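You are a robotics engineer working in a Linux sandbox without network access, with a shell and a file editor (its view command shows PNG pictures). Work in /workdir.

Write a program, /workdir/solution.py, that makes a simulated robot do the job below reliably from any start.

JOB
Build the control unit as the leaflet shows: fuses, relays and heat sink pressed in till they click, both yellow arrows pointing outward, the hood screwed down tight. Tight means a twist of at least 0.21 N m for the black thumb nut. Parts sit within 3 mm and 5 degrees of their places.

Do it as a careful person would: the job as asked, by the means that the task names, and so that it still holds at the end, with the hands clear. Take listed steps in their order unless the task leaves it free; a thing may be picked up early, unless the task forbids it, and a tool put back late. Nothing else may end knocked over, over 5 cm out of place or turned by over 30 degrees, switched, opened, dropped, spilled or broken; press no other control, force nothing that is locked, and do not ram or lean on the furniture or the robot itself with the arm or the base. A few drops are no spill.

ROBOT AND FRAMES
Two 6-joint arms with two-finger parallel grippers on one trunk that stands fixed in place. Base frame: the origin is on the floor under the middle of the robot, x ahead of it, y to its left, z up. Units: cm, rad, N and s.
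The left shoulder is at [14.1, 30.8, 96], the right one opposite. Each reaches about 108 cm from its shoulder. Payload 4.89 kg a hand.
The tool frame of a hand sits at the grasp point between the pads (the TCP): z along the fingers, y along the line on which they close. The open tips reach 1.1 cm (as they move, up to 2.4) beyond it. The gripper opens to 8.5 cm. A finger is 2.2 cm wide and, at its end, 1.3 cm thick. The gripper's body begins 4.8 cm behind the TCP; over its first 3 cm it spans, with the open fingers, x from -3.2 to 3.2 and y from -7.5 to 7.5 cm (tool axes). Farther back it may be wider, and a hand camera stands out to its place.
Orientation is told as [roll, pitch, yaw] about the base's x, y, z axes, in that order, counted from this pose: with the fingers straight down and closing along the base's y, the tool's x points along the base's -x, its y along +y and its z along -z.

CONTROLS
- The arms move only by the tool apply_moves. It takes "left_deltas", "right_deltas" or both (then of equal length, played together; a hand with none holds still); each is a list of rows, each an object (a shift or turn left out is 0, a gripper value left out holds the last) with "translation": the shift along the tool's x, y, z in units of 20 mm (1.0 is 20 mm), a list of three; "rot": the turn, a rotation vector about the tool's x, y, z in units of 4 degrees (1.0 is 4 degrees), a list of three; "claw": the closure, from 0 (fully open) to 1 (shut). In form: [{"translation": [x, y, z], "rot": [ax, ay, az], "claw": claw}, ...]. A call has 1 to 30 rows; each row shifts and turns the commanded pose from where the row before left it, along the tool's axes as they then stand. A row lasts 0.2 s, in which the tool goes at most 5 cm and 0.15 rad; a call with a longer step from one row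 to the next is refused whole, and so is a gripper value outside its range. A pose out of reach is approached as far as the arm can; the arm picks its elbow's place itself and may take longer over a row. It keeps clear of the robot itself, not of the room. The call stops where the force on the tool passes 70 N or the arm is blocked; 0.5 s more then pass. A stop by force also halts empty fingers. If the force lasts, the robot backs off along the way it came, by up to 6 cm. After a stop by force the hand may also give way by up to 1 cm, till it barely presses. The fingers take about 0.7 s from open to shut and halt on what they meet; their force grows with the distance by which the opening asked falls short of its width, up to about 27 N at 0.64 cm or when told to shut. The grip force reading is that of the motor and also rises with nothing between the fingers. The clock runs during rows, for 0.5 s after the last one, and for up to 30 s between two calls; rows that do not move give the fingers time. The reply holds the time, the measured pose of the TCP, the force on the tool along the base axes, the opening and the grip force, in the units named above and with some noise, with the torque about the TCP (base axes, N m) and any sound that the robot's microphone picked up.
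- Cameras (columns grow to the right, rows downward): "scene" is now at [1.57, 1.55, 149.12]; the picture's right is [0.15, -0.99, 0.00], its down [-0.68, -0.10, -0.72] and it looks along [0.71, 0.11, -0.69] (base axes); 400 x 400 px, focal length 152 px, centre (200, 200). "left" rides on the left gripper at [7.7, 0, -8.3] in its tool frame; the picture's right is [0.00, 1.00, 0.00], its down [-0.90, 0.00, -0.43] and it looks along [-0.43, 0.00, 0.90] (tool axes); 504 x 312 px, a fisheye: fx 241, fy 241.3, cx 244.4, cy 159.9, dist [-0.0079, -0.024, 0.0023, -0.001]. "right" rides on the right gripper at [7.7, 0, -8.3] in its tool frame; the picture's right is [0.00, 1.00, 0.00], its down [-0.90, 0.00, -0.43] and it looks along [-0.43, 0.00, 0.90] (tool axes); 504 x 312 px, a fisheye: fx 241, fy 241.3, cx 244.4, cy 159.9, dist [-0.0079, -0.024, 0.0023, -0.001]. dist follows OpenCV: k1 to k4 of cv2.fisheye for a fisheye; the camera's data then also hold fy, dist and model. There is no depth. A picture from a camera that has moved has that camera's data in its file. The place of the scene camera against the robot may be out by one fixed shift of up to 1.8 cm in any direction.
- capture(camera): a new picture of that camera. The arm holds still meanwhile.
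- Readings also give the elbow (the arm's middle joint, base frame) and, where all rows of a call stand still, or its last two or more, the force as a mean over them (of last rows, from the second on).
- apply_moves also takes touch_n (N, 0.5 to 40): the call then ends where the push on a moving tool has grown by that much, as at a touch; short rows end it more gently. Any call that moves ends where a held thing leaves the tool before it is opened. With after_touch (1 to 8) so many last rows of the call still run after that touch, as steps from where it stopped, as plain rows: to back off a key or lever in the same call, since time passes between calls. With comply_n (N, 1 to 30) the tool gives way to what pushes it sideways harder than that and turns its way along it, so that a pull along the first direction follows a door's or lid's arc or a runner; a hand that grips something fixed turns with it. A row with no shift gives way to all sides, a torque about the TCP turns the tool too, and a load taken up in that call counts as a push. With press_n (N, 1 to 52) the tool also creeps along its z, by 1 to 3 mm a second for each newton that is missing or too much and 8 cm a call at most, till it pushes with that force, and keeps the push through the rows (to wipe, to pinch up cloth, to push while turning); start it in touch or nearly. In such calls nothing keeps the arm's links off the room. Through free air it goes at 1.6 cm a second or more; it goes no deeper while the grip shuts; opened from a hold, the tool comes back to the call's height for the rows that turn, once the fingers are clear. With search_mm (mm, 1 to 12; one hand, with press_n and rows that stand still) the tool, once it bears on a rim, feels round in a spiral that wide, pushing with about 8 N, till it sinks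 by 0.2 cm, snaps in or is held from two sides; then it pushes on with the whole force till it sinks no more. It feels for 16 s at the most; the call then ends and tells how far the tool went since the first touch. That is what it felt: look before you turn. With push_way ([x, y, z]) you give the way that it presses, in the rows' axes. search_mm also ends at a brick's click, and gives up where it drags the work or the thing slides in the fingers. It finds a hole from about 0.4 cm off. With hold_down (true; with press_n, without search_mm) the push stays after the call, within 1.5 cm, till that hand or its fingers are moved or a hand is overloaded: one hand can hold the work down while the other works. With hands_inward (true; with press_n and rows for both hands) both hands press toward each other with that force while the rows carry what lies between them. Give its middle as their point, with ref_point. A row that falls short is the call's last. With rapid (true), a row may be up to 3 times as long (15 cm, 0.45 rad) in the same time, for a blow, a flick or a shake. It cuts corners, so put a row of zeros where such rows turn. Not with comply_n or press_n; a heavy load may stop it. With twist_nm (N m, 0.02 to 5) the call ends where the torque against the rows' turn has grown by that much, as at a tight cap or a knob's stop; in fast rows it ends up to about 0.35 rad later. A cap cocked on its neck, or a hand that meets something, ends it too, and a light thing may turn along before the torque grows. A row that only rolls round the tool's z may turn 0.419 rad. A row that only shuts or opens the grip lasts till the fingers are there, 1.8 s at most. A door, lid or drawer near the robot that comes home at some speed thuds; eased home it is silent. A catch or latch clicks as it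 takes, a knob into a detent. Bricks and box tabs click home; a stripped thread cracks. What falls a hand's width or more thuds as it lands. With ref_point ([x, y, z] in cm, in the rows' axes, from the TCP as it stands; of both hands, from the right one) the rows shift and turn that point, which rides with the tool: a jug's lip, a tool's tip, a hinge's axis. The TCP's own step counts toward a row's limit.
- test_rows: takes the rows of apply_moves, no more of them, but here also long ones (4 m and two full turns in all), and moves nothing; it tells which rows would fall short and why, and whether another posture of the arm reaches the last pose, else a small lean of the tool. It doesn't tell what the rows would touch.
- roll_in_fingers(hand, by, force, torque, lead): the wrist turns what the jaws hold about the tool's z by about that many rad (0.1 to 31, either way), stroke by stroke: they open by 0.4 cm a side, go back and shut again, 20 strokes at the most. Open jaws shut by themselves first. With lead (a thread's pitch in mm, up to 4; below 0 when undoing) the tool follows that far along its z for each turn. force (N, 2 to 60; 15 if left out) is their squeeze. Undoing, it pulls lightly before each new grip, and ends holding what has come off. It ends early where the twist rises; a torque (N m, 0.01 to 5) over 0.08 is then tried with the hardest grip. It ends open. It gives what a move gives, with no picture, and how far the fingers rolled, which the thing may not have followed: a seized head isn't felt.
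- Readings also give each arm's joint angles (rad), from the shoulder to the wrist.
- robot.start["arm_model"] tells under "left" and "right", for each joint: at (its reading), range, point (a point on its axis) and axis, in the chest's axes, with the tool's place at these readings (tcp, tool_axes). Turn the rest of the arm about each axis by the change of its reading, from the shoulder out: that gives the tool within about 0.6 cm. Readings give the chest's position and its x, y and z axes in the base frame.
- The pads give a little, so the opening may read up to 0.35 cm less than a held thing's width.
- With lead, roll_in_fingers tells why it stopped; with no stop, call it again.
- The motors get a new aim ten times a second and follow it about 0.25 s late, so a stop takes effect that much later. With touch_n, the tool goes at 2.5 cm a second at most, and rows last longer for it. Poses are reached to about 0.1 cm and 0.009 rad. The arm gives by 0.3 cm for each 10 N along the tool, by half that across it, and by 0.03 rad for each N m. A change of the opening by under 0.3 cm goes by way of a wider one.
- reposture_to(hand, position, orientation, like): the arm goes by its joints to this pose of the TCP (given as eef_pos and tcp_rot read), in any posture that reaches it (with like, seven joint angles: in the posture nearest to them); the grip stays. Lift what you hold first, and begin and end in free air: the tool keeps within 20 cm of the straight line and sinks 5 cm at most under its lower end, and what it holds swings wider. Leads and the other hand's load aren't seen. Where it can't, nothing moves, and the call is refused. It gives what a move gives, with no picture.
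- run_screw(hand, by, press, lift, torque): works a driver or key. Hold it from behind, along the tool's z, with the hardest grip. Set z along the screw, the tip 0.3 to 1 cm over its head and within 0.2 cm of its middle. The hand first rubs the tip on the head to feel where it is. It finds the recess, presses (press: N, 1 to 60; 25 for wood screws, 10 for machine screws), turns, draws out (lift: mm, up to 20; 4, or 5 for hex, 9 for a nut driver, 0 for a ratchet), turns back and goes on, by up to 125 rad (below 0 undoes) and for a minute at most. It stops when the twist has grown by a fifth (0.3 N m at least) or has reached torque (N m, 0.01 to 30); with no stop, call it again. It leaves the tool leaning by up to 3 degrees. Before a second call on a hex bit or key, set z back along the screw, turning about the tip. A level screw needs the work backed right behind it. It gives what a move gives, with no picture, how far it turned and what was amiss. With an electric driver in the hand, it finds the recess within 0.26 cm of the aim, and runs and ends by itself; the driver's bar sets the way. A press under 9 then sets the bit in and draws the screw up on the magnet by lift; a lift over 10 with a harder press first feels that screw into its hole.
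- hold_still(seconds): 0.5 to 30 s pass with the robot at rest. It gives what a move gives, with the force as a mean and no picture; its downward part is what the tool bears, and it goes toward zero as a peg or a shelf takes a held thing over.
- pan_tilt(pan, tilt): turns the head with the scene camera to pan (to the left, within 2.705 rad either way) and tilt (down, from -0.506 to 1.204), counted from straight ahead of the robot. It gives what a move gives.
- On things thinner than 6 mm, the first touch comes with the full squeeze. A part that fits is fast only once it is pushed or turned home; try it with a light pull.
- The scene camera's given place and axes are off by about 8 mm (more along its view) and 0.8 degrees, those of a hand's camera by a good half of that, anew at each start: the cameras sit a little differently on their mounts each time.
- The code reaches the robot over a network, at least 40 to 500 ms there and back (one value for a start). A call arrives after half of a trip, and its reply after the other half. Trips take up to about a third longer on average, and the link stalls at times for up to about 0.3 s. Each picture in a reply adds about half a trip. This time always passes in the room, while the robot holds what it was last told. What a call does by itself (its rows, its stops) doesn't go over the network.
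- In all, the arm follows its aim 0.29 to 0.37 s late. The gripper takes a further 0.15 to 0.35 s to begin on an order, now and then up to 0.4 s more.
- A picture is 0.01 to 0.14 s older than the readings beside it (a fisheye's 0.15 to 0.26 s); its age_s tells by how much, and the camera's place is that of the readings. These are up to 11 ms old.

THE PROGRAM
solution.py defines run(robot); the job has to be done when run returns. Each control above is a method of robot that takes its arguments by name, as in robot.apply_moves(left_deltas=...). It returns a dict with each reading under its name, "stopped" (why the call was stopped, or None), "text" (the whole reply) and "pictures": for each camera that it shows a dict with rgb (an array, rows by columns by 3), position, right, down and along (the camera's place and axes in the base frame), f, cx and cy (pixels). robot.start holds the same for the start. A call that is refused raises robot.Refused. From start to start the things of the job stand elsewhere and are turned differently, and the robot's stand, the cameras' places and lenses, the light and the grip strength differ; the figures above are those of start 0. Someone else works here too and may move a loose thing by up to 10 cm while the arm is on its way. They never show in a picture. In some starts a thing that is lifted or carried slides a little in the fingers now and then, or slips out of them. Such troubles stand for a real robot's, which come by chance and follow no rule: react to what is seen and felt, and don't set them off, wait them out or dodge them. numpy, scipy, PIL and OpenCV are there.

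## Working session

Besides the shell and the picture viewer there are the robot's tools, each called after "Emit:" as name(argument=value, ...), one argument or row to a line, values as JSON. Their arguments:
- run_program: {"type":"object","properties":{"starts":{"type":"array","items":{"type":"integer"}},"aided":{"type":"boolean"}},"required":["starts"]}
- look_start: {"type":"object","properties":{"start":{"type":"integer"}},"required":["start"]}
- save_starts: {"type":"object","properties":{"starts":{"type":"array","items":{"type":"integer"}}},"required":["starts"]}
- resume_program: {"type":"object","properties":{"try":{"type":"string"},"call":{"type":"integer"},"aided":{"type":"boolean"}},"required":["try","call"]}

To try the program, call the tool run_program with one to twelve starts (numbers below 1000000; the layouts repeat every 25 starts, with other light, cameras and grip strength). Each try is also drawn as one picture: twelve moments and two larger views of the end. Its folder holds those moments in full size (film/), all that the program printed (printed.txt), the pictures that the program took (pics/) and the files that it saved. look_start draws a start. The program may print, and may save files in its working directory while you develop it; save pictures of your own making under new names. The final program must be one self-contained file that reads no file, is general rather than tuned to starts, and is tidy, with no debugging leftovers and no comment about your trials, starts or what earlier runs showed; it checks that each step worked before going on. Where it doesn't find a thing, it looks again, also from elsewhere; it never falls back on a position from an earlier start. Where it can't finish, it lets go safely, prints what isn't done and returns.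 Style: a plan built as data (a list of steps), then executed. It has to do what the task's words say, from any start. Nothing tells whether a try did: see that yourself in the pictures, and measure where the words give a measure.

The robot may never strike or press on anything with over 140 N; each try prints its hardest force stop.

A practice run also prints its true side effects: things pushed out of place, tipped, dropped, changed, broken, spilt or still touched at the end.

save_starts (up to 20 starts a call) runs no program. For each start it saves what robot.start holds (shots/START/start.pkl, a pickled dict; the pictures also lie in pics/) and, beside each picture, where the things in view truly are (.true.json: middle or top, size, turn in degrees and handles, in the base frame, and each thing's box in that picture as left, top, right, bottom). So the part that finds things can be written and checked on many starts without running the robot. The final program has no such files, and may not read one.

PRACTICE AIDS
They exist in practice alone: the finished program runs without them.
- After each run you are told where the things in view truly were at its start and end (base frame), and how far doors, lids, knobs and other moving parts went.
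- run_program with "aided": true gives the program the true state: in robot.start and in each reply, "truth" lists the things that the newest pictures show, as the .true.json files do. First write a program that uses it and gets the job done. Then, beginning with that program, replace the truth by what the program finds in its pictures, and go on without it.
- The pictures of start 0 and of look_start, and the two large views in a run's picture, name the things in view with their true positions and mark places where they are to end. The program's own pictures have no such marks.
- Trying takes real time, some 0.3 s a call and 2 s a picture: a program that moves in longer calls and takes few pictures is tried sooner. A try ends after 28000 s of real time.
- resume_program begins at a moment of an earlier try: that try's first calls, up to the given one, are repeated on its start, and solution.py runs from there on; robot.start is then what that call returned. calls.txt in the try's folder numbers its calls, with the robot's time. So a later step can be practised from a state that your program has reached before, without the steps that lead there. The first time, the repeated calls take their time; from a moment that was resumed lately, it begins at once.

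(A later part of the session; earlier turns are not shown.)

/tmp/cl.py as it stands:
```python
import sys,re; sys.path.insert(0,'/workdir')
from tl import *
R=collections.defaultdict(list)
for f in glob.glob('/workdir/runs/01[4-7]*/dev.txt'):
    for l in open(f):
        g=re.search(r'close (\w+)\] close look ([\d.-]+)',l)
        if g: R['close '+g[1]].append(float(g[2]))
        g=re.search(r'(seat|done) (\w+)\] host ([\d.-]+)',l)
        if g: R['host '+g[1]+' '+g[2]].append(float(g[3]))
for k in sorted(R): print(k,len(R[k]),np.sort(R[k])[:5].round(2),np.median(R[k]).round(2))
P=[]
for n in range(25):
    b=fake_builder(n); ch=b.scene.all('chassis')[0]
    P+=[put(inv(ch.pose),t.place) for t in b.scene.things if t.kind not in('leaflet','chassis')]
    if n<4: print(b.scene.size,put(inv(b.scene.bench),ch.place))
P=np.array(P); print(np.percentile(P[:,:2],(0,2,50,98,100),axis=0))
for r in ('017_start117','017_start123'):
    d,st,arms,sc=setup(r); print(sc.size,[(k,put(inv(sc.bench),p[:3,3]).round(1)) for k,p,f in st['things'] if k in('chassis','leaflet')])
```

Emit:
run_program(
  starts=[105,106,108,102,114,104,103,137,138,139,141,142],
  aided=true,
)

```text
start 105: the program ran to its end; ended at 1222 s after 402 calls; force stops 0; side effects: none; picture: runs/024_start105/film.png
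truly, at the start (base frame, cm): control board middle [73.3, 54.6, 75.4], turned -167.0 degrees; white spacer middle [70.2, 3.0, 74.6], turned 164.0 degrees; white spacer middle [83.6, 47.4, 74.6], turned -149.0 degrees; cooling fan middle [70.5, -22.1, 76.5], turned -46.0 degrees; mains inlet middle [90.2, -15.6, 75.6], turned 91.0 degrees; clear hood middle [93.9, 3.2, 78.7], turned 86.0 degrees; cartridge fuse middle [87.8, 41.4, 75.3], turned -92.0 degrees; cartridge fuse middle [92.6, 41.2, 75.3], turned -92.0 degrees; plug-in relay middle [81.2, 40.5, 75.2], turned -88.0 degrees; plug-in relay middle [66.8, 43.3, 75.2], turned -99.0 degrees; heat sink middle [91.4, 55.0, 75.2], turned -2.0 degrees; black thumb nut middle [67.2, -12.8, 74.9], turned 35.0 degrees; black thumb nut middle [74.4, -0.1, 74.9], turned -78.0 degrees
truly, at the end (base frame, cm): control board middle [73.3, 54.6, 75.4], turned -167.0 degrees; white spacer middle [84.8, 20.2, 74.6], turned 87.0 degrees; white spacer middle [89.4, 30.4, 74.6], turned 98.0 degrees; white spacer middle [70.2, 3.0, 74.6], turned 164.0 degrees; white spacer middle [83.6, 47.4, 74.6], turned -149.0 degrees; cooling fan middle [74.7, 30.8, 77.2], turned -90.0 degrees; mains inlet middle [74.7, 11.4, 76.3], turned -90.0 degrees; clear hood middle [83.0, 13.4, 80.4], turned 80.0 degrees; cartridge fuse middle [87.8, 41.4, 75.3], turned -92.0 degrees; cartridge fuse middle [92.6, 41.2, 75.3], turned -92.0 degrees; plug-in relay middle [81.2, 40.5, 75.2], turned -88.0 degrees; plug-in relay middle [66.8, 43.3, 75.2], turned -99.0 degrees; heat sink middle [91.4, 55.0, 75.2], turned -2.0 degrees; black thumb nut middle [67.2, -12.8, 74.9], turned 35.0 degrees; black thumb nut middle [74.4, -0.1, 74.9], turned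 -78.0 degrees; steel chassis middle [74.7, 21.0, 77.9], turned -90.0 degrees
{'only': ['inlet', 'fan', 'hood', 'nut'], 'drops': {'hood': 1, 'nut': 1}} |inl down t0.98 p0.97 p0.97 probe t0.82 p0.05 |fan t1.03 p0.04 |hoo TROUBLE(DROP hood) fell [7.9 9.2 6.4] tilt 18 EXAM(0.17/0.0/0.00) touch3.54 TROUBLE(fingers met something above hood) EXAM(0.19/0.0/0.00) touch3.00 TROUBLE(fingers met something above hood) EXAM(0.19/0.0/0.00) TROUBLE(hood is not where it was) EXAM(0.21/0.0/0.08) touch3.33 TROUBLE(fingers met something above hood) EXAM(0.22/0.0/0.07) TROUBLE(hood is not where it was) EXAM(0.20/0.0/0.08) TROUBLE(hood is not where it was) EXAM(0.21/0.0/0.08) WALL-LIMIT
real 1929 s, cpu 415 s, calls 401, pictures 150, clock 1221.3

start 106: the program ran to its end; ended at 1219 s after 364 calls; force stops 0; side effects: none; picture: runs/024_start106/film.png
truly, at the start (base frame, cm): control board middle [70.1, 45.0, 75.4], turned 93.0 degrees; white spacer middle [90.7, 49.4, 74.6], turned 24.0 degrees; white spacer middle [63.0, 24.9, 74.6], turned 130.0 degrees; white spacer middle [63.2, 12.1, 74.6], turned 164.0 degrees; cooling fan middle [86.0, 12.5, 76.5], turned -124.0 degrees; mains inlet middle [71.5, -23.3, 75.6], turned 47.0 degrees; clear hood middle [88.1, -19.8, 78.7], turned 107.0 degrees; cartridge fuse middle [83.0, 40.2, 75.3], turned -108.0 degrees; cartridge fuse middle [87.6, 38.7, 75.3], turned -108.0 degrees; plug-in relay middle [79.4, 52.3, 75.2], turned 2.0 degrees; plug-in relay middle [85.5, 20.4, 75.2], turned -142.0 degrees; heat sink middle [73.4, 58.8, 75.2], turned -34.0 degrees; black thumb nut middle [97.0, 12.3, 74.9], turned -90.0 degrees; black thumb nut middle [75.1, -5.6, 74.9], turned -147.0 degrees; steel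 chassis middle [74.7, 21.0, 77.9], turned -90.0 degrees; fuse rest middle [85.2, 39.5, 74.6], turned -108.0 degrees
truly, at the end (base frame, cm): control board middle [70.1, 45.0, 75.4], turned 93.0 degrees; white spacer middle [90.7, 49.4, 74.6], turned 24.0 degrees; white spacer middle [63.0, 24.9, 74.6], turned 130.0 degrees; white spacer middle [63.2, 12.1, 74.6], turned 164.0 degrees; white spacer middle [94.3, 27.0, 74.6], turned -108.0 degrees; cooling fan middle [74.6, 30.8, 77.2], turned -90.0 degrees; mains inlet middle [74.7, 11.4, 76.3], turned -90.0 degrees; clear hood middle [74.7, 20.9, 79.4], turned 90.0 degrees; cartridge fuse middle [83.0, 40.2, 75.3], turned -108.0 degrees; cartridge fuse middle [87.6, 38.7, 75.3], turned -108.0 degrees; plug-in relay middle [79.4, 52.3, 75.2], turned 2.0 degrees; plug-in relay middle [86.7, 20.5, 75.2], turned -143.0 degrees; heat sink middle [73.4, 58.8, 75.2], turned -34.0 degrees; black thumb nut middle [70.2, 29.8, 81.4], turned -107.0 degrees; black thumb nut middle [79.0, 12.2, 81.7], turned -82.0 degrees; steel chassis middle [74.6, 21.0, 77.9], turned -90.0 degrees
{'only': ['inlet', 'fan', 'hood', 'nut'], 'drops': {'nut': 1, 'hood': 1}} |inl down t0.07 |fan t0.11 |hoo TROUBLE(DROP hood) fell [9.  4.  7.1] tilt 6 EXAM(0.47/0.0/0.11) down t1.44 p0.10 |nut down TROUBLE(DROP nut) fell [-8.9 -4.5  8. ] tilt 0 EXAM(0.62/0.0/0.02) t1.28 p0.97 p0.62 r37.9 |nut TROUBLE(DROP nut) fell [19.  -3.4  0.9] tilt 180 EXAM(0.63/3.1/0.00) RIGHT-1.05 down EXAM(0.61/1.6/0.00) RIGHT-0.91 down EXAM(0.69/0.0/0.00) t1.31 p0.99 p0.72 WALL-LIMIT
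real 1923 s, cpu 265 s, calls 361, pictures 111, clock 1218.4

start 108: the program ran to its end; ended at 795 s after 323 calls; force stops 0; side effects: none; picture: runs/024_start108/film.png
truly, at the start (base frame, cm): control board middle [75.8, 52.1, 75.4], turned 86.0 degrees; white spacer middle [75.4, 3.0, 74.6], turned -128.0 degrees; white spacer middle [64.4, 21.8, 74.6], turned -102.0 degrees; cooling fan middle [75.4, -13.2, 76.5], turned 22.0 degrees; mains inlet middle [65.3, -10.3, 75.6], turned 141.0 degrees; clear hood middle [94.3, -6.8, 78.7], turned 93.0 degrees; cartridge fuse middle [86.9, 48.0, 75.3], turned -97.0 degrees; cartridge fuse middle [91.6, 47.4, 75.3], turned -97.0 degrees; plug-in relay middle [79.5, 73.7, 75.2], turned 118.0 degrees; plug-in relay middle [95.6, 71.7, 75.2], turned -171.0 degrees; heat sink middle [70.8, 63.7, 75.2], turned 130.0 degrees; black thumb nut middle [93.0, 25.8, 74.9], turned -139.0 degrees; black thumb nut middle [73.0, 9.5, 74.9], turned -57.0 degrees
truly, at the end (base frame, cm): control board middle [74.7, 31.0, 77.3], turned -90.0 degrees; cooling fan middle [75.4, -13.2, 76.5], turned 22.0 degrees; mains inlet middle [65.3, -10.3, 75.6], turned 141.0 degrees; clear hood middle [94.3, -6.8, 78.7], turned 93.0 degrees; cartridge fuse middle [74.2, 27.3, 77.0], turned -90.0 degrees; cartridge fuse middle [71.7, 27.4, 76.9], turned 90.0 degrees; plug-in relay middle [95.6, 71.7, 75.2], turned -171.0 degrees; heat sink middle [77.6, 27.6, 77.3], turned 91.0 degrees; black thumb nut middle [93.0, 25.8, 74.9], turned -139.0 degrees; black thumb nut middle [73.0, 9.5, 74.9], turned -57.0 degrees; steel chassis middle [74.7, 31.0, 77.9], turned -90.0 degrees; fuse rest middle [89.2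, 47.7, 74.6], turned -97.0 degrees; leaflet middle [111.4, 44.0, 87.3], turned -81.0 degrees; blue power relay middle [69.0, -56.6, 76.7], turned 180.0 degrees
{'stop': 8, 'drops': {'fuse': 1, 'board': 1}} |spa t0.07 |spa t0.08 |spa t2.14 p2.07 p0.07 |spa t0.07 |boa TROUBLE(board is not where it was) TROUBLE(DROP board) fell [ 0.  -0.   3.3] tilt 0 EXAM(0.58/0.0/0.01) t0.92 p0.88 p0.88 probe t0.01 |fus TROUBLE(DROP fuse) fell [ 3.7 -0.5  3.5] tilt 11 EXAM(0.37/0.0/0.01) t0.40 snap p0.03 |fus TROUBLE(DROP fuse) fell [ 4.5 11.1  0.5] tilt 170 EXAM(0.29/0.0/0.00) t0.40 p0.27 snap p-0.04 |sin snap t0.30 |rel
real 1451 s, cpu 231 s, calls 320, pictures 101, clock 794.7

start 102: the program ran to its end; ended at 1305 s after 492 calls; force stops 0; side effects: none; picture: runs/024_start102/film.png
truly, at the start (base frame, cm): control board middle [48.5, -20.5, 75.4], turned 169.0 degrees; white spacer middle [54.6, -8.8, 74.6], turned 32.0 degrees; white spacer middle [92.7, -59.3, 74.6], turned -5.0 degrees; white spacer middle [89.9, -44.0, 74.6], turned 98.0 degrees; cooling fan middle [91.5, -29.9, 76.5], turned 60.0 degrees; mains inlet middle [87.0, -53.1, 75.6], turned 172.0 degrees; clear hood middle [105.5, -43.2, 78.7], turned -39.0 degrees; cartridge fuse middle [69.5, -16.9, 75.3], turned -38.0 degrees; cartridge fuse middle [72.4, -13.1, 75.3], turned -38.0 degrees; plug-in relay middle [73.4, -4.1, 75.2], turned 100.0 degrees; plug-in relay middle [93.9, -21.3, 75.2], turned 122.0 degrees; heat sink middle [63.5, -22.5, 75.2], turned 76.0 degrees; black thumb nut middle [91.0, -67.4, 74.9], turned 118.0 degrees; black thumb nut middle [98.8, -75.9, 74.9], turned 130.0 degrees; fuse rest middle [70.9, -15.1, 74.6], turned -38.0 degrees; steel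 chassis middle [73.3, -38.4, 77.9], turned -45.0 degrees
truly, at the end (base frame, cm): control board middle [48.5, -20.5, 75.4], turned 169.0 degrees; white spacer middle [80.4, -39.8, 75.3], turned 112.0 degrees; white spacer middle [70.1, -41.5, 75.3], turned 83.0 degrees; white spacer middle [66.2, -36.9, 75.3], turned -35.0 degrees; white spacer middle [74.7, -45.5, 75.3], turned -127.0 degrees; cooling fan middle [91.5, -29.9, 76.5], turned 60.0 degrees; mains inlet middle [87.0, -53.1, 75.6], turned 172.0 degrees; clear hood middle [105.5, -43.2, 78.7], turned -39.0 degrees; cartridge fuse middle [69.7, -17.8, 75.3], turned -37.0 degrees; cartridge fuse middle [72.7, -14.0, 75.3], turned -38.0 degrees; plug-in relay middle [73.4, -4.1, 75.2], turned 100.0 degrees; plug-in relay middle [93.9, -21.3, 75.2], turned 122.0 degrees; heat sink middle [63.5, -22.5, 75.2], turned 76.0 degrees; steel chassis middle [73.3, -38.4, 77.9], turned -45.0 degrees; fuse rest middle [71.1, -15.8, 74.6], turned -38.0 degrees; leaflet middle [100.9, -7.8, 87.3], turned -46.0 degrees
{'stop': 7, 'drops': {'spacer': 1, 'fuse': 1}} |spa TROUBLE(DROP spacer) fell [10.4  7.8  0.5] tilt 90 EXAM(0.38/1.6/0.00) down EXAM(0.42/1.6/0.00) RIGHT-0.91 down EXAM(0.47/0.0/0.00) SLID0.50 t1.73 p1.73 p1.72 probe t1.73 p1.73 p1.73 probe t1.59 p1.19 p-0.46 |spa TROUBLE(DROP spacer) fell [15.3 -4.   0.5] tilt 90 EXAM(0.45/1.6/0.00) RIGHT-0.91 down TROUBLE(there is no clear way for right hand) down TROUBLE(there is no clear way for right hand) down TROUBLE(there is no clear way for right hand) down EXAM(0.46/0.0/0.00) TROUBLE(spacer has slipped out) fell [ 15.  -11.8   0.5] tilt 90 EXAM() EXAM(0.17/0.0/0.00) t0.05 |spa TROUBLE(DROP spacer) EXAM(0.18/0.0/0.00) SWEEP EXAM(0.44/1.6/0.00) down EXAM(0.41/1.6/0.00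) RIGHT-0.91 down EXAM(0.52/0.0/0.00) fell [6.1 4.2 4.1] tilt 0 t0.06 |spa EXAM() EXAM() SWEEP EXAM(0.43/1.6/0.00) RIGHT-0.91 down EXAM(0.49/0.0/0.00) TROUBLE(DROP spacer) fell [-0.  -4.5  1.2] tilt 90 EXAM(0.32/1.6/0.00) WALL-LIMIT
real 1902 s, cpu 278 s, calls 488, pictures 164, clock 1305.2

start 114: the program ran to its end; ended at 1477 s after 559 calls; force stops 0; side effects: unit fuse is still touched; picture: runs/024_start114/film.png
truly, at the start (base frame, cm): control board middle [69.5, 5.0, 75.4], turned 10.0 degrees; white spacer middle [71.3, -49.8, 74.6], turned -60.0 degrees; white spacer middle [55.4, -23.0, 74.6], turned 26.0 degrees; white spacer middle [72.7, -13.2, 74.6], turned 155.0 degrees; cooling fan middle [76.2, -56.1, 76.5], turned -133.0 degrees; mains inlet middle [91.0, -67.6, 75.6], turned 124.0 degrees; clear hood middle [105.7, -46.4, 78.7], turned -52.0 degrees; cartridge fuse middle [62.1, -13.0, 75.3], turned -45.0 degrees; cartridge fuse middle [65.5, -9.5, 75.3], turned -45.0 degrees; plug-in relay middle [82.2, -15.9, 75.2], turned 142.0 degrees; plug-in relay middle [84.7, -30.5, 75.2], turned 5.0 degrees; heat sink middle [77.3, -24.1, 75.2], turned 73.0 degrees; black thumb nut middle [108.9, -67.1, 74.9], turned 49.0 degrees; black thumb nut middle [104.3, -63.6, 74.9], turned -124.0 degrees; fuse rest middle [63.7, -11.3, 74.6], turned -45.0 degrees; steel chassis middle [73.3, -38.4, 77.9], turned -45.0 degrees
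truly, at the end (base frame, cm): control board middle [73.3, -38.4, 77.3], turned -44.0 degrees; white spacer middle [66.2, -37.0, 75.3], turned -176.0 degrees; white spacer middle [72.0, -31.3, 75.3], turned -23.0 degrees; white spacer middle [74.7, -45.5, 75.3], turned -158.0 degrees; white spacer middle [80.4, -39.8, 75.3], turned -23.0 degrees; cooling fan middle [76.2, -56.1, 76.5], turned -133.0 degrees; mains inlet middle [91.0, -67.6, 75.6], turned 124.0 degrees; clear hood middle [105.7, -46.4, 78.7], turned -52.0 degrees; cartridge fuse middle [75.6, -41.3, 77.0], turned -44.0 degrees; cartridge fuse middle [73.9, -43.1, 77.3], turned 136.0 degrees; plug-in relay middle [82.2, -15.9, 75.2], turned 142.0 degrees; plug-in relay middle [84.7, -30.5, 75.2], turned 5.0 degrees; heat sink middle [77.3, -24.1, 75.2], turned 73.0 degrees; steel chassis middle [73.3, -38.4, 77.9], turned -45.0 degrees; fuse rest middle [63.7, -11.3, 74.6], turned -45.0 degrees; leaflet middle [101.0, -8.4, 87.3], turned -49.0 degrees
{'stop': 7, 'drops': {'spacer': 1, 'fuse': 1}} |spa TROUBLE(DROP spacer) fell [-0.  -8.1  0.5] tilt 90 EXAM(0.46/1.6/0.00) touch0.42 TROUBLE(fingers met something above spac) EXAM(0.40/1.6/0.00) touch0.42 TROUBLE(fingers met something above spac) EXAM(0.35/1.6/0.00) down EXAM(0.42/1.6/0.00) RIGHT-0.91 down EXAM(0.45/0.0/0.00) t0.08 |spa TROUBLE(DROP spacer) fell [17.9  0.6  0.5] tilt 0 EXAM(0.47/0.0/0.00) t0.07 |spa TROUBLE(DROP spacer) fell [-4.   4.1  1.2] tilt 90 EXAM(0.44/1.6/0.00) down EXAM(0.39/1.6/0.00) RIGHT-0.91 down EXAM(0.47/0.0/0.00) t0.06 |spa TROUBLE(DROP spacer) fell [-16.4   1.6   0.5] tilt 90 EXAM(0.32/1.6/0.00) RIGHT-0.91 down EXAM(0.49/0.0/0.00) t0.09 |boa t0.09 |fus TROUBLE(DROP fuse) fell [ 3.6 -0.4  3.3] tilt 16 EXAM(0.45/0.0/0.01)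 t0.40 snap p0.07 |fus TROUBLE(DROP fuse) fell [-6.2  2.9  3. ] tilt 69 EXAM(0.46/0.0/0.31) down EXAM(0.32/0.0/0.00) t0.37 p0.27 WALL-LIMIT
real 1900 s, cpu 250 s, calls 553, pictures 176, clock 1476.5

start 104: the program ran to its end; ended at 1257 s after 536 calls; force stops 0; side effects: unit spacer on the floor; picture: runs/024_start104/film.png
truly, at the start (base frame, cm): control board middle [70.7, 56.1, 75.4], turned 57.0 degrees; white spacer middle [64.7, 39.4, 74.6], turned -47.0 degrees; white spacer middle [63.7, 6.2, 74.6], turned -142.0 degrees; cooling fan middle [86.8, 22.7, 76.5], turned 155.0 degrees; mains inlet middle [68.1, -8.1, 75.6], turned -46.0 degrees; clear hood middle [89.7, -6.7, 78.7], turned -51.0 degrees; cartridge fuse middle [86.5, 46.5, 75.3], turned -125.0 degrees; cartridge fuse middle [90.4, 43.8, 75.3], turned -125.0 degrees; plug-in relay middle [87.0, 54.1, 75.2], turned -103.0 degrees; plug-in relay middle [80.3, 67.5, 75.2], turned -172.0 degrees; heat sink middle [77.0, 73.1, 75.2], turned 12.0 degrees; black thumb nut middle [65.5, -2.2, 74.9], turned -26.0 degrees; black thumb nut middle [69.4, 6.2, 74.9], turned -78.0 degrees; steel chassis middle [74.7, 31.0, 77.9], turned -90.0 degrees
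truly, at the end (base frame, cm): control board middle [70.7, 56.1, 75.4], turned 57.0 degrees; cooling fan middle [86.8, 22.7, 76.5], turned 155.0 degrees; mains inlet middle [68.1, -8.1, 75.6], turned -46.0 degrees; clear hood middle [89.7, -6.7, 78.7], turned -51.0 degrees; cartridge fuse middle [86.5, 46.5, 75.3], turned -125.0 degrees; plug-in relay middle [87.0, 54.1, 75.2], turned -103.0 degrees; plug-in relay middle [80.3, 67.5, 75.2], turned -172.0 degrees; heat sink middle [77.0, 73.1, 75.2], turned 12.0 degrees; black power relay middle [93.4, -56.6, 76.7], turned 180.0 degrees; blue power relay middle [87.3, -56.6, 76.7], turned 180.0 degrees; orange power relay middle [81.2, -56.6, 76.7], turned 180.0 degrees; white lane tray middle [81.2, -63.5, 75.0], turned -90.0 degrees
{'stop': 7, 'drops': {'spacer': 1, 'fuse': 1}} |spa TROUBLE(spacer is not where it was) EXAM(0.56/0.0/0.00) TROUBLE(DROP spacer) fell [-1.3 -9.3  0.6] tilt 0 EXAM(0.49/0.0/0.00) thud TROUBLE(spacer has slipped out) EXAM(0.20/0.0/0.04) fell [-5.9 -4.   4.2] tilt 1 t1.08 p0.04 |spa TROUBLE(DROP spacer) fell [14.8 -7.2  0.6] tilt 0 EXAM(0.49/0.0/0.00) t0.07 |spa EXAM(0.22/1.6/0.00) down TROUBLE(DROP spacer) fell [3.5 3.1 1.3] tilt 90 EXAM(0.41/1.6/0.15) down EXAM(0.35/1.6/0.00) RIGHT-0.91 down EXAM(0.46/0.0/0.00) t-0.03 |spa SWEEP EXAM() EXAM() SWEEP EXAM() WALL-LIMIT
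real 1902 s, cpu 272 s, calls 533, pictures 210, clock 1256.4

start 103: the program ran to its end; ended at 1415 s after 487 calls; force stops 0; side effects: none; picture: runs/024_start103/film.png
truly, at the start (base frame, cm): control board middle [70.4, 64.7, 75.4], turned -119.0 degrees; white spacer middle [75.9, 8.2, 74.6], turned 168.0 degrees; white spacer middle [69.1, 43.0, 74.6], turned 54.0 degrees; white spacer middle [63.3, 46.5, 74.6], turned 45.0 degrees; cooling fan middle [64.8, -10.0, 76.5], turned -73.0 degrees; mains inlet middle [72.8, -4.7, 75.6], turned -112.0 degrees; clear hood middle [91.2, -6.8, 78.7], turned -96.0 degrees; cartridge fuse middle [81.4, 47.3, 75.3], turned -106.0 degrees; cartridge fuse middle [86.0, 46.0, 75.3], turned -106.0 degrees; plug-in relay middle [87.8, 33.5, 75.2], turned -169.0 degrees; heat sink middle [81.8, 56.4, 75.2], turned -179.0 degrees; black thumb nut middle [69.7, 0.4, 74.9], turned -175.0 degrees; black thumb nut middle [87.5, 9.1, 74.9], turned -162.0 degrees; steel chassis middle [74.7, 26.0, 77.9], turned -90.0 degrees
truly, at the end (base frame, cm): control board middle [74.6, 25.9, 77.3], turned -90.0 degrees; cooling fan middle [64.8, -10.0, 76.5], turned -73.0 degrees; mains inlet middle [72.8, -4.7, 75.6], turned -112.0 degrees; clear hood middle [91.2, -6.8, 78.7], turned -96.0 degrees; cartridge fuse middle [77.6, 27.4, 76.6], turned 135.0 degrees; cartridge fuse middle [86.0, 46.0, 75.3], turned -106.0 degrees; plug-in relay middle [87.8, 33.5, 75.2], turned -169.0 degrees; heat sink middle [81.8, 56.4, 75.2], turned -179.0 degrees; black thumb nut middle [69.7, 0.4, 74.9], turned -175.0 degrees; black thumb nut middle [87.5, 9.1, 74.9], turned -162.0 degrees; steel chassis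 middle [74.7, 26.0, 77.9], turned -90.0 degrees; fuse rest middle [83.6, 46.7, 74.6], turned -106.0 degrees; leaflet middle [114.6, 38.1, 87.3], turned -79.0 degrees; blue power relay middle [69.0, -61.6, 76.7], turned 180.0 degrees
{'stop': 7, 'drops': {'spacer': 1, 'fuse': 1}} |spa TROUBLE(DROP spacer) fell [-13.8 -11.2   0.5] tilt 90 EXAM(0.45/1.6/0.00) RIGHT-0.91 down EXAM(0.52/0.0/0.00) t1.29 p0.09 |spa TROUBLE(DROP spacer) fell [14.5 -5.7  0.5] tilt 90 EXAM(0.37/1.6/0.00) RIGHT-0.91 down EXAM(0.44/0.0/0.00) t0.04 |spa TROUBLE(DROP spacer) fell [ 2.5 15.   0.5] tilt 90 EXAM(0.44/1.6/0.00) down EXAM(0.50/1.6/0.00) RIGHT-0.91 down EXAM(0.44/0.0/0.00) t0.09 |spa TROUBLE(DROP spacer) fell [-17.1   1.8   0.5] tilt 90 EXAM(0.37/1.6/0.00) RIGHT-0.91 down EXAM(0.51/0.0/0.00) t2.05 p0.61 p0.09 |boa t0.35 p0.03 |fus TROUBLE(DROP fuse) fell [-1.3  2.9  2.5] tilt 130 EXAM(0.35/0.0/0.01) touch1.22 TROUBLE(fingers met something above fuse) EXAM(0.33/0.0/0.00) touch1.42 TROUBLE(fingers met something above fuse) EXAM(0.36/0.0/0.01) WALL-LIMIT
real 1901 s, cpu 316 s, calls 482, pictures 154, clock 1414.6

start 137: the program ran to its end; ended at 1334 s after 452 calls; force stops 0; side effects: none; picture: runs/024_start137/film.png
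truly, at the start (base frame, cm): control board middle [67.1, 48.7, 75.4], turned -109.0 degrees; white spacer middle [77.0, 58.6, 74.6], turned -81.0 degrees; white spacer middle [91.8, 34.8, 74.6], turned -150.0 degrees; white spacer middle [76.9, -4.0, 74.6], turned 158.0 degrees; white spacer middle [84.0, 28.7, 74.6], turned 123.0 degrees; cooling fan middle [65.6, 4.1, 76.5], turned -112.0 degrees; mains inlet middle [72.2, -12.8, 75.6], turned -179.0 degrees; clear hood middle [92.5, 0.2, 78.7], turned 78.0 degrees; cartridge fuse middle [87.0, 41.8, 75.3], turned -93.0 degrees; cartridge fuse middle [91.8, 41.5, 75.3], turned -93.0 degrees; plug-in relay middle [78.2, 52.1, 75.2], turned -164.0 degrees; plug-in relay middle [103.9, 40.6, 75.2], turned 48.0 degrees; heat sink middle [93.8, 50.8, 75.2], turned 151.0 degrees; black thumb nut middle [78.3, 1.3, 74.9], turned 21.0 degrees; black thumb nut middle [63.2, 26.3, 74.9], turned -172.0 degrees; steel chassis middle [74.7, 21.0, 77.9], turned -90.0 degrees
truly, at the end (base frame, cm): control board middle [74.7, 20.9, 77.3], turned -90.0 degrees; cooling fan middle [74.7, 30.8, 77.2], turned -90.0 degrees; mains inlet middle [74.6, 11.4, 76.3], turned -90.0 degrees; clear hood middle [74.6, 21.1, 79.4], turned -90.0 degrees; cartridge fuse middle [74.2, 17.3, 77.0], turned 90.0 degrees; cartridge fuse middle [71.7, 17.4, 77.0], turned 90.0 degrees; plug-in relay middle [76.7, 25.8, 77.3], turned 90.0 degrees; plug-in relay middle [72.7, 25.8, 77.3], turned -91.0 degrees; heat sink middle [77.6, 17.5, 77.3], turned 90.0 degrees; black thumb nut middle [79.1, 12.2, 81.4], turned -8.0 degrees; black thumb nut middle [63.2, 26.3, 74.9], turned -172.0 degrees; steel chassis middle [74.7, 21.0, 77.9], turned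 -90.0 degrees; fuse rest middle [89.3, 41.7, 74.6], turned -93.0 degrees; leaflet middle [117.6, 23.6, 87.3], turned -92.0 degrees; blue power relay middle [69.0, -66.6, 76.7], turned 180.0 degrees
|spa TROUBLE(fingers met something above spac) EXAM(0.44/0.0/0.00) t0.04 |spa t0.76 p0.05 |spa t0.06 |spa TROUBLE(fingers did not close on spacer) EXAM(0.41/0.0/0.00) t2.07 p0.08 |boa t0.09 |fus t0.41 p0.24 snap p-0.05 |fus t0.33 snap p-0.05 |sin EXAM(0.31/0.0/0.00) t0.52 snap p0.05 |rel t0.67 p0.63 p0.61 probe snap t0.07 |rel down snap t0.08 |inl t0.98 p0.97 p0.97 probe t0.98 p0.97 p0.27 |fan t1.02 p0.07 |hoo t0.11 |nut t0.67 r38.0 WALL-LIMIT
real 1910 s, cpu 178 s, calls 452, pictures 142, clock 1333.4

start 138: the program ran to its end; ended at 1318 s after 495 calls; force stops 0; side effects: none; picture: runs/024_start138/film.png
truly, at the start (base frame, cm): control board middle [72.6, 51.4, 75.4], turned 81.0 degrees; white spacer middle [94.3, 63.3, 74.6], turned -119.0 degrees; white spacer middle [81.4, 38.1, 74.6], turned 70.0 degrees; cooling fan middle [66.2, -15.7, 76.5], turned 132.0 degrees; mains inlet middle [82.4, 5.3, 75.6], turned 120.0 degrees; clear hood middle [82.8, -18.4, 78.7], turned 87.0 degrees; cartridge fuse middle [91.5, 41.8, 75.3], turned -95.0 degrees; cartridge fuse middle [96.3, 41.4, 75.3], turned -95.0 degrees; plug-in relay middle [84.1, 56.6, 75.2], turned -33.0 degrees; plug-in relay middle [88.3, 65.9, 75.2], turned -37.0 degrees; heat sink middle [91.7, 50.4, 75.2], turned -87.0 degrees; black thumb nut middle [72.9, 1.6, 74.9], turned -172.0 degrees; black thumb nut middle [72.5, -4.2, 74.9], turned -7.0 degrees; steel chassis middle [74.7, 21.0, 77.9], turned -90.0 degrees
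truly, at the end (base frame, cm): control board middle [74.8, 20.9, 77.3], turned -90.0 degrees; cooling fan middle [74.7, 30.8, 77.2], turned -90.0 degrees; mains inlet middle [74.7, 11.4, 76.3], turned -90.0 degrees; clear hood middle [74.8, 20.9, 79.4], turned 90.0 degrees; cartridge fuse middle [74.3, 17.3, 77.0], turned 90.0 degrees; cartridge fuse middle [71.8, 17.4, 77.0], turned 90.0 degrees; plug-in relay middle [76.8, 25.9, 77.3], turned -90.0 degrees; plug-in relay middle [72.8, 25.8, 77.3], turned -89.0 degrees; heat sink middle [77.7, 17.6, 77.3], turned 90.0 degrees; black thumb nut middle [70.3, 29.8, 81.4], turned 168.0 degrees; black thumb nut middle [79.1, 12.2, 81.9], turned 131.0 degrees; steel chassis middle [74.7, 21.0, 77.9], turned -90.0 degrees; fuse rest middle [93.9, 41.6, 74.6], turned -95.0 degrees; leaflet middle [116.2, 22.4, 87.3], turned -93.0 degrees; blue power relay middle [69.0, -66.6, 76.7], turned 180.0 degrees
|spa t2.06 p0.52 p0.07 |spa t2.05 p1.12 p0.06 |spa down t2.08 p0.41 p0.07 |spa TROUBLE(spacer has slipped out) fell [-13.4   9.9   0.6] tilt 90 EXAM(0.43/1.6/0.00) RIGHT-0.91 down EXAM(0.34/1.6/0.00) RIGHT-0.91 down EXAM(0.55/0.0/0.00) t2.08 p0.35 p0.09 |boa t0.05 |fus t0.46 p0.25 snap p-0.06 |fus t0.33 p0.23 snap p-0.07 |sin t0.41 snap p0.04 |rel snap t0.07 |rel snap t0.12 |inl t0.36 p0.09 |fan t1.03 p0.04 |hoo t0.69 p0.10 |nut t1.36 p1.26 p0.67 r37.9 |nut t1.28 p0.72 WALL-LIMIT
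real 1914 s, cpu 155 s, calls 495, pictures 151, clock 1318.0

start 139: the program ran to its end; ended at 1220 s after 441 calls; force stops 0; side effects: none; picture: runs/024_start139/film.png
truly, at the start (base frame, cm): control board middle [69.5, 4.9, 75.4], turned 10.0 degrees; white spacer middle [71.3, -49.8, 74.6], turned -60.0 degrees; white spacer middle [55.4, -23.0, 74.6], turned 26.0 degrees; white spacer middle [88.7, -41.4, 74.6], turned -117.0 degrees; white spacer middle [72.7, -13.2, 74.6], turned 155.0 degrees; cooling fan middle [76.2, -56.1, 76.5], turned -133.0 degrees; mains inlet middle [91.0, -67.6, 75.6], turned 124.0 degrees; clear hood middle [105.7, -46.4, 78.7], turned -52.0 degrees; cartridge fuse middle [62.1, -13.0, 75.3], turned -45.0 degrees; cartridge fuse middle [65.5, -9.6, 75.3], turned -45.0 degrees; plug-in relay middle [82.2, -16.0, 75.2], turned 142.0 degrees; plug-in relay middle [84.7, -30.5, 75.2], turned 5.0 degrees; heat sink middle [77.3, -24.1, 75.2], turned 73.0 degrees; black thumb nut middle [108.8, -67.1, 74.9], turned 49.0 degrees; black thumb nut middle [104.3, -63.6, 74.9], turned -124.0 degrees; fuse rest middle [63.7, -11.3, 74.6], turned -45.0 degrees
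truly, at the end (base frame, cm): control board middle [73.4, -38.4, 77.3], turned -45.0 degrees; white spacer middle [66.3, -37.0, 75.3], turned -75.0 degrees; white spacer middle [72.0, -31.3, 75.3], turned 25.0 degrees; white spacer middle [74.8, -45.5, 75.3], turned -118.0 degrees; cooling fan middle [66.4, -31.5, 77.2], turned -45.0 degrees; clear hood middle [73.5, -38.4, 79.4], turned -45.0 degrees; cartridge fuse middle [75.6, -41.3, 77.0], turned -45.0 degrees; cartridge fuse middle [73.9, -43.1, 77.0], turned -45.0 degrees; plug-in relay middle [68.5, -36.4, 77.3], turned 135.0 degrees; plug-in relay middle [71.4, -33.5, 77.3], turned -44.0 degrees; heat sink middle [77.9, -38.8, 77.3], turned -45.0 degrees; black thumb nut middle [64.0, -35.3, 81.4], turned -127.0 degrees
The control unit is built.
|spa t2.03 p0.06 |spa t0.03 |spa t0.07 |spa t0.08 |boa t0.96 p0.08 |fus t0.35 snap p0.03 |fus t0.45 p0.40 p0.34 probe t0.40 p0.36 p0.32 probe t0.37 p0.17 snap p-0.04 |sin snap t0.10 |rel snap t0.09 |rel t0.53 snap p0.07 |inl t0.91 p0.07 |fan t0.98 p0.08 |hoo t0.17 |nut down t1.25 p0.73 r37.7 |nut down t1.33 p1.27 p0.70 r37.9
real 1786 s, cpu 95 s, calls 441, pictures 132, clock 1219.5

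start 141: the program ran to its end; ended at 1312 s after 509 calls; force stops 0; side effects: none; picture: runs/024_start141/film.png
truly, at the start (base frame, cm): control board middle [45.7, -18.3, 75.4], turned 108.0 degrees; white spacer middle [74.9, -53.0, 74.6], turned -170.0 degrees; white spacer middle [61.5, -17.0, 74.6], turned -69.0 degrees; white spacer middle [82.8, -55.9, 74.6], turned 161.0 degrees; cooling fan middle [85.5, -67.2, 76.5], turned -12.0 degrees; mains inlet middle [91.5, -65.4, 75.6], turned 48.0 degrees; clear hood middle [104.6, -42.9, 78.7], turned 128.0 degrees; cartridge fuse middle [69.7, -11.9, 75.3], turned -46.0 degrees; cartridge fuse middle [73.1, -8.6, 75.3], turned -46.0 degrees; plug-in relay middle [62.5, -22.7, 75.2], turned -9.0 degrees; plug-in relay middle [58.8, 1.4, 75.2], turned 14.0 degrees; heat sink middle [79.7, -29.8, 75.2], turned -59.0 degrees; black thumb nut middle [89.1, -33.3, 74.9], turned -130.0 degrees; black thumb nut middle [102.9, -66.9, 74.9], turned 138.0 degrees; fuse rest middle [71.3, -10.3, 74.6], turned -46.0 degrees; steel chassis middle [73.3, -38.4, 77.9], turned -45.0 degrees
truly, at the end (base frame, cm): control board middle [73.4, -38.3, 77.3], turned -45.0 degrees; white spacer middle [80.4, -39.7, 75.3], turned 15.0 degrees; white spacer middle [72.0, -31.2, 75.3], turned -57.0 degrees; cooling fan middle [66.5, -31.4, 77.2], turned -45.0 degrees; mains inlet middle [80.1, -45.1, 76.3], turned -45.0 degrees; clear hood middle [73.3, -38.2, 79.4], turned 135.0 degrees; cartridge fuse middle [75.6, -41.2, 77.0], turned -45.0 degrees; cartridge fuse middle [73.9, -43.1, 77.0], turned -45.0 degrees; plug-in relay middle [71.4, -33.4, 77.3], turned -45.0 degrees; plug-in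 relay middle [68.5, -36.3, 77.3], turned -45.0 degrees; heat sink middle [77.9, -38.7, 77.3], turned -45.0 degrees; black thumb nut middle [64.0, -35.1, 81.4], turned 2.0 degrees; black thumb nut middle [82.6, -41.5, 81.9], turned -84.0 degrees; steel chassis middle [73.3, -38.3, 77.9], turned -45.0 degrees; fuse rest middle [71.3, -10.3, 74.6], turned -46.0 degrees; leaflet middle [99.8, -7.0, 87.3], turned -45.0 degrees
|spa t0.05 |spa t0.07 |spa t0.05 |spa t0.07 |boa t0.07 |fus t0.41 p0.06 snap p-0.04 |fus t0.34 p0.27 snap p-0.06 |sin snap t0.03 |rel t0.56 snap p0.05 |rel TROUBLE(relay has slipped out) fell [-22.5   8.3   1.1] tilt 0 EXAM(0.60/0.0/0.00) t0.59 snap p0.07 |inl t0.11 |fan t0.07 |hoo TROUBLE(hood has slipped out) TROUBLE(hood has slipped out) fell [25.5 19.   4.6] tilt 0 SLID0.35 t0.99 p0.24 |nut TROUBLE(nut has slipped out) fell [ 6.7 16.7  0.8] tilt 180 EXAM(0.65/3.1/0.00) RIGHT-1.05 down EXAM(0.61/1.6/0.00) RIGHT-1.05 down EXAM(0.71/0.0/0.00) t1.27 p0.65 r38.1 |nut down t1.22 p0.70 WALL-LIMIT
real 1939 s, cpu 165 s, calls 509, pictures 158, clock 1312.5

start 142: the program ran to its end; ended at 1196 s after 398 calls; force stops 0; side effects: none; picture: runs/024_start142/film.png
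truly, at the start (base frame, cm): control board middle [69.6, 45.3, 75.4], turned 100.0 degrees; white spacer middle [79.3, 64.2, 74.6], turned -30.0 degrees; white spacer middle [63.1, 29.7, 74.6], turned 107.0 degrees; cooling fan middle [86.3, 16.1, 76.5], turned 72.0 degrees; mains inlet middle [64.4, 16.5, 75.6], turned 58.0 degrees; clear hood middle [78.3, -12.3, 78.7], turned -93.0 degrees; cartridge fuse middle [88.6, 39.2, 75.3], turned -56.0 degrees; cartridge fuse middle [92.5, 41.9, 75.3], turned -56.0 degrees; plug-in relay middle [85.4, 55.7, 75.2], turned 163.0 degrees; plug-in relay middle [78.7, 57.7, 75.2], turned 109.0 degrees; heat sink middle [92.6, 29.9, 75.2], turned -89.0 degrees; black thumb nut middle [84.8, 10.8, 74.9], turned 23.0 degrees; black thumb nut middle [66.7, -10.7, 74.9], turned -160.0 degrees
truly, at the end (base frame, cm): control board middle [74.7, 21.0, 77.3], turned -90.0 degrees; cooling fan middle [74.6, 30.9, 77.2], turned -90.0 degrees; mains inlet middle [74.6, 11.5, 76.3], turned -90.0 degrees; clear hood middle [74.7, 21.1, 79.4], turned -90.0 degrees; cartridge fuse middle [74.2, 17.3, 77.0], turned -90.0 degrees; cartridge fuse middle [71.7, 17.5, 77.0], turned -90.0 degrees; plug-in relay middle [76.7, 25.9, 77.3], turned 89.0 degrees; plug-in relay middle [72.7, 25.9, 77.3], turned -90.0 degrees; heat sink middle [77.6, 17.6, 77.3], turned -90.0 degrees; black thumb nut middle [70.2, 29.9, 81.4], turned -8.0 degrees; black thumb nut middle [79.1, 12.3, 81.4], turned -173.0 degrees; blue power relay middle [69.0, -66.6, 76.7], turned 180.0 degrees
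The control unit is built.
|spa t0.05 |spa t2.04 p0.57 p0.07 |spa t0.06 |spa t2.16 p2.05 p2.03 probe t1.47 p0.06 |boa t0.07 |fus t0.36 snap p-0.04 |fus t0.31 p0.20 snap p-0.09 |sin snap t0.08 |rel t0.50 snap p0.06 |rel snap t0.10 |inl t0.98 p0.96 p0.96 probe t0.86 p0.06 |fan down t0.09 |hoo t0.14 |nut t0.71 r38.0 |nut t0.71 r38.0
real 1711 s, cpu 107 s, calls 398, pictures 116, clock 1196.2
```

```bash
cd /workdir && grep -n -B8 -A8 "TROUBLE" runs/024_start137/dev.txt | cut -c1-230 | head -90; cat cl.py
```

```text
1-[27 77s calibrate] calibration left [-0.508 -0.118 -0.66  -0.003 -0.006  0.007  0.564 -0.177 -0.009 -0.01 ] 0.622 7
2-[42 129s calibrate] calibration right [-0.017 -0.149  0.227 -0.003  0.     0.01   0.074 -0.094  0.     0.002] 0.613 7
3-[42 129s calibrate] calibrated board 0.1/0; **MISSED spacer [77.  58.6 74. ]; spacer 0.0/0; spacer 0.2/0; spacer 0.1/-0; fan 0.2/-0; inlet 0.2/-0; hood 0.5/-1; **MISSED fuse [87.  41.8 75.3]; **MISSED fuse [91.8 41.5 75.3]; rela
4-[77 243s search] survey board 0.1/0; spacer 0.1/-0; spacer 0.1/0; spacer 0.2/0; spacer 0.1/-0; fan 0.0/1; inlet 0.1/-1; hood 0.3/-0; fuse 0.1/0; fuse 0.1/0; relay 0.1/-1; relay 0.1/-1; sink 0.0/-1; nut 0.1/-0; nut 0.1/-0; rest 0
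5-======== step 0 spacer cpu 68
6-[79 247s hover spacer] grasp left 1.180 0.000 1.200 0.002
7-[82 254s close spacer] close look 0.459 [-0.009 -0.03   0.     0.     0.     0.   ] truth-est [-0.   -0.01  0.01] yaw -0.0 tilt 0
8:[83 257s close spacer] TROUBLE the fingers met something above the spacer
9-[93 281s around spacer] strays ['0.44 [84.  28.7 74. ]', '0.17 [59.7 29.9 74. ]']
10-[99 307s examine spacer] identify (np.float64(0.43958761748897834), array([84.023, 28.73 , 73.991]), Lie(spin=0, tip=0), np.float64(0.0)) TRUE [84.0, 28.7, 74.6] yaw 123.0 tilt 0
11-[99 307s examine spacer] grasp left 1.180 0.000 1.200 -0.522
12-[102 316s close spacer] close look 0.474 [-0.011  0.014  0.     0.     0.     0.   ] truth-est [-0.01 -0.04  0.01] yaw -0.0 tilt 0
13-[104 321s close spacer] gripped 1.200 [-0.7 -0.5  0.4] [-0.054  0.027  0.04  -0.004  0.     0.001]
14-[106 323s held spacer] hold 1.200 0.267 0.000 0.000 truth-est [ 0.02 -0.08 -0.03] yaw -0.0 tilt 0
15-[108 330s seat spacer] hold 1.200 0.330 0.000 0.000 truth-est [-0.04 -0.09  0.04] yaw -0.0 tilt 0
16-[108 330s seat spacer] host 0.300 0.516 [-0.006 -0.003  0.     0.     0.    -0.001] truth-est [ 0.01 -0.06  0.01] yaw 0.3 tilt 0
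--
54-[154 433s seat spacer] lowered 0.061 [-0.4 -1.2  0.7] tq: [-0.02, -0.03, -0.01] | w: 1.11 | ff: 33.5
55-[159 442s done spacer] host 0.300 0.661 [-0.003  0.043  0.     0.     0.    -0.001] truth-est [-0.05 -0.1   0.01] yaw 0.2 tilt 0
56-[159 442s done spacer] done 0.429 [ 0.011  0.015 -0.067 -0.021 -0.028  0.   ] truth-est [-0.03  0.02  0.08] yaw -0.0 tilt 0       
57-======== step 3 spacer cpu 89
58-[161 448s hover spacer] hover **MISSED sink [93.8 50.8 74. ] 
59-[161 448s hover spacer] grasp left 1.180 0.000 1.200 -0.108
60-[164 454s close spacer] close look 0.471 [ 0.003 -0.003  0.     0.     0.     0.   ] truth-est [ 0.02 -0.04  0.01] yaw -0.0 tilt 0
61-[167 461s close spacer] gripped 0.020 [-1.  -0.1 -0.1] [-0.047 -0.193  0.039  0.005 -0.001 -0.004]
62:[167 461s close spacer] TROUBLE the fingers did not close on the spacer
63-[177 485s around spacer] strays ['0.45 [73.4 56.9 74. ]']
64-[183 514s examine spacer] identify (np.float64(0.41437619584750135), array([73.447, 56.887, 73.991]), Lie(spin=0, tip=0), np.float64(0.0)) TRUE [73.4, 56.8, 74.6] yaw -81.0 tilt 0
65-[183 514s examine spacer] grasp left 1.180 0.000 1.200 -0.373
66-[186 524s close spacer] close look 0.489 [-0.02  -0.005  0.     0.     0.     0.   ] truth-est [-0.03 -0.08  0.01] yaw -0.0 tilt 0
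67-[189 530s close spacer] gripped 1.180 [-0.4  0.5 -0.2] [ 0.179  0.003  0.013 -0.002 -0.    -0.004]
68-[191 532s held spacer] hold 1.180 0.292 0.000 0.000 truth-est [ 0.04 -0.05 -0.02] yaw 0.0 tilt 0
69-[193 540s seat spacer] hold 1.180 0.284 -0.050 0.000 truth-est [-0.01 -0.08 -0.03] yaw -0.0 tilt 0
70-[193 540s seat spacer] host 0.300 0.604 [-0.067 -0.024  0.     0.     0.     0.001] truth-est [ 0.02 -0.08  0.01] yaw 0.2 tilt 0
import sys,pickle,numpy as np
np.set_printoptions(precision=2,suppress=True,linewidth=200)
d=pickle.load(open('/workdir/runs/%s/log.pkl'%sys.argv[1],'rb'))
for spec in sys.argv[2:]:
    a,b=map(int,spec.split('-'))
    for c in d['calls']:
        if a<=c['n']<=b:
            s=c['kw'].get('hand') or ('left' if 'left_deltas' in c['kw'] else 'right'); r=c['r']
            print(c['n'],c['kw'],'%.0fs'%r['clock'],r[s+'_eef_pos'],r[s+'_tcp_rot'],'F',r[s+'_wrist_force'],'T',r[s+'_wrist_torque'],'w',r[s+'_gripper_width'],(r['stopped'] or '')[:60],[ (k,r[k]) for k in r if 'reach' in k or 'heard' in k])
    print()
```

```bash
cd /workdir && grep -n -B6 -A3 "no clear way" runs/024_start102/dev.txt | cut -c1-230 | head -60; echo ----; grep -n -B14 -A10 "thud" runs/024_start104/dev.txt | cut -c1-230 | head -60
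```

```text
76-[202 498s examine spacer] identify (np.float64(0.44922753360618195), array([ 81.134, -52.149,  74.114]), Lie(spin=0, tip=1.5707963267948966), np.float64(0.0)) TRUE [81.2, -52.1, 74.6] yaw 90.0 tilt 90
77-[202 498s examine spacer] grasp right 1.179 0.911 1.200 2.877
78-[205 506s close spacer] close look 0.458 [ 0.043  0.046  0.     0.     0.    -0.092] truth-est [ 0.02  0.   -0.31] yaw 0.0 tilt 90
79-[208 512s close spacer] gripped 1.110 [-1.  -0.9  0.7] [-0.156  0.018  0.035 -0.001  0.001 -0.004]
80-[210 513s held spacer] hold 1.110 0.274 0.000 0.000 truth-est [-0.25 -0.08  0.16] yaw 0.0 tilt 91
81-[210 513s held spacer] spot [ 80.243 -55.87   74.114] 1.948
82:[210 513s held spacer] TROUBLE there is no clear way for the right hand
83-[212 522s held spacer] spot [ 80.217 -55.871  74.114] 1.947
84:[212 522s held spacer] TROUBLE there is no clear way for the right hand
85-[214 529s held spacer] spot [ 80.247 -55.851  74.114] 1.947
86:[214 529s held spacer] TROUBLE there is no clear way for the right hand
87-[216 536s held spacer] spot [ 80.127 -55.911  74.114] 1.947
88-[219 552s held spacer] down [-0.024  0.023 -0.975 -0.005 -0.003  0.002]
89-[228 575s around spacer] strays ['0.48 [ 80.2 -56.   74.1]']
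----
11-[94 238s examine spacer] identify (np.float64(0.5592484684470385), array([65.594, 31.782, 74.026]), Lie(spin=0, tip=0), np.float64(0.0)) TRUE [65.6, 31.7, 74.6] yaw -46.0 tilt 0
12-[94 238s examine spacer] grasp left 1.180 0.000 1.200 0.054
13-[97 245s close spacer] close look 0.436 [ 0.001 -0.008  0.     0.     0.     0.   ] truth-est [ 0.01 -0.07 -0.03] yaw 0.0 tilt 0
14-[99 249s close spacer] gripped 1.210 [-0.5  0.6  0.3] [ 0.019  0.038 -0.049 -0.001 -0.001  0.003]
15-[101 251s held spacer] hold 1.210 0.212 -0.100 0.000 truth-est [ 0.02 -0.03 -0.01] yaw 0.0 tilt 0
16-[105 260s seat spacer] TROUBLE DROP spacer
17-[106 261s seat spacer] slipped [66.541 32.731 76.786]
18-[111 271s around spacer] fell {'name': 'white spacer', 'centre': [65.4, 32.4, 74.6], 'size': [1.2, 1.2, 1.2], 'yaw': -42.0, 'tilt': 0, 'foot_top_z': [74.0, 75.2]} [66.541 32.731 76.786] [-1.331 -9.311  0.574]
19-[115 281s around spacer] strays ['0.43 [65.4 32.4 74. ]', '0.18 [74.7 39.9 74.7]']
20-[121 306s examine spacer] identify (np.float64(0.4914269227595276), array([65.411, 32.436, 74.026]), Lie(spin=0, tip=0), np.float64(0.0)) TRUE [65.4, 32.4, 74.6] yaw -42.0 tilt 0
21-[121 306s examine spacer] grasp left 1.180 0.000 1.200 0.065
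22-[124 313s close spacer] close look 0.511 [-0.003  0.013  0.     0.     0.     0.   ] truth-est [-0.01 -0.05 -0.03] yaw 0.0 tilt 0
23-[127 318s close spacer] gripped 1.200 [-0.6  0.1 -0.4] [-0.044  0.047  0.047  0.001  0.004 -0.003]
24-[129 320s held spacer] hold 1.200 0.190 0.000 0.000 truth-est [ 0.   -0.02  0.02] yaw -0.0 tilt 0
25:[130 325s seat spacer] SOUND {'heard': 'thud'}
26-[130 325s seat spacer] TROUBLE the spacer has slipped out
27-[131 326s seat spacer] slipped [70.602 37.186 79.28 ]
28-[140 348s around spacer] strays []
29-[140 348s around spacer] strays ['0.24 [78.7 37.  74. ]']
30-[146 389s examine spacer] identify (np.float64(0.20099991277009172), array([78.681, 37.056, 74.603]), Lie(spin=0, tip=0), np.float64(0.044383142081398874)) TRUE [96.1, 29.5, 74.6] yaw -69.0 tilt 0
31-[148 395s hover spacer] hover **MISSED spacer [65.6 31.7 76.1]; hood 0.9/-1; **MISSED spacer [65.4 32.4 76.2]; **MISSED spacer [43.6 13.  -0.2] 
32-[148 395s hover spacer] grasp left 1.180 0.000 1.200 0.011
33-[151 401s close spacer] close look 0.466 [ 0.001 -0.021  0.     0.     0.     0.   ] truth-est [-0.02 -0.02 -0.03] yaw 0.0 tilt 0
34-[154 406s close spacer] gripped 1.110 [-0.5  0.5  1.4] [-0.193  0.173 -0.046 -0.001  0.006  0.001]
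35-[156 408s held spacer] hold 1.110 0.328 -0.050 0.000 truth-est [ 0.01 -0.04  0.04] yaw 0.0 tilt 0
```

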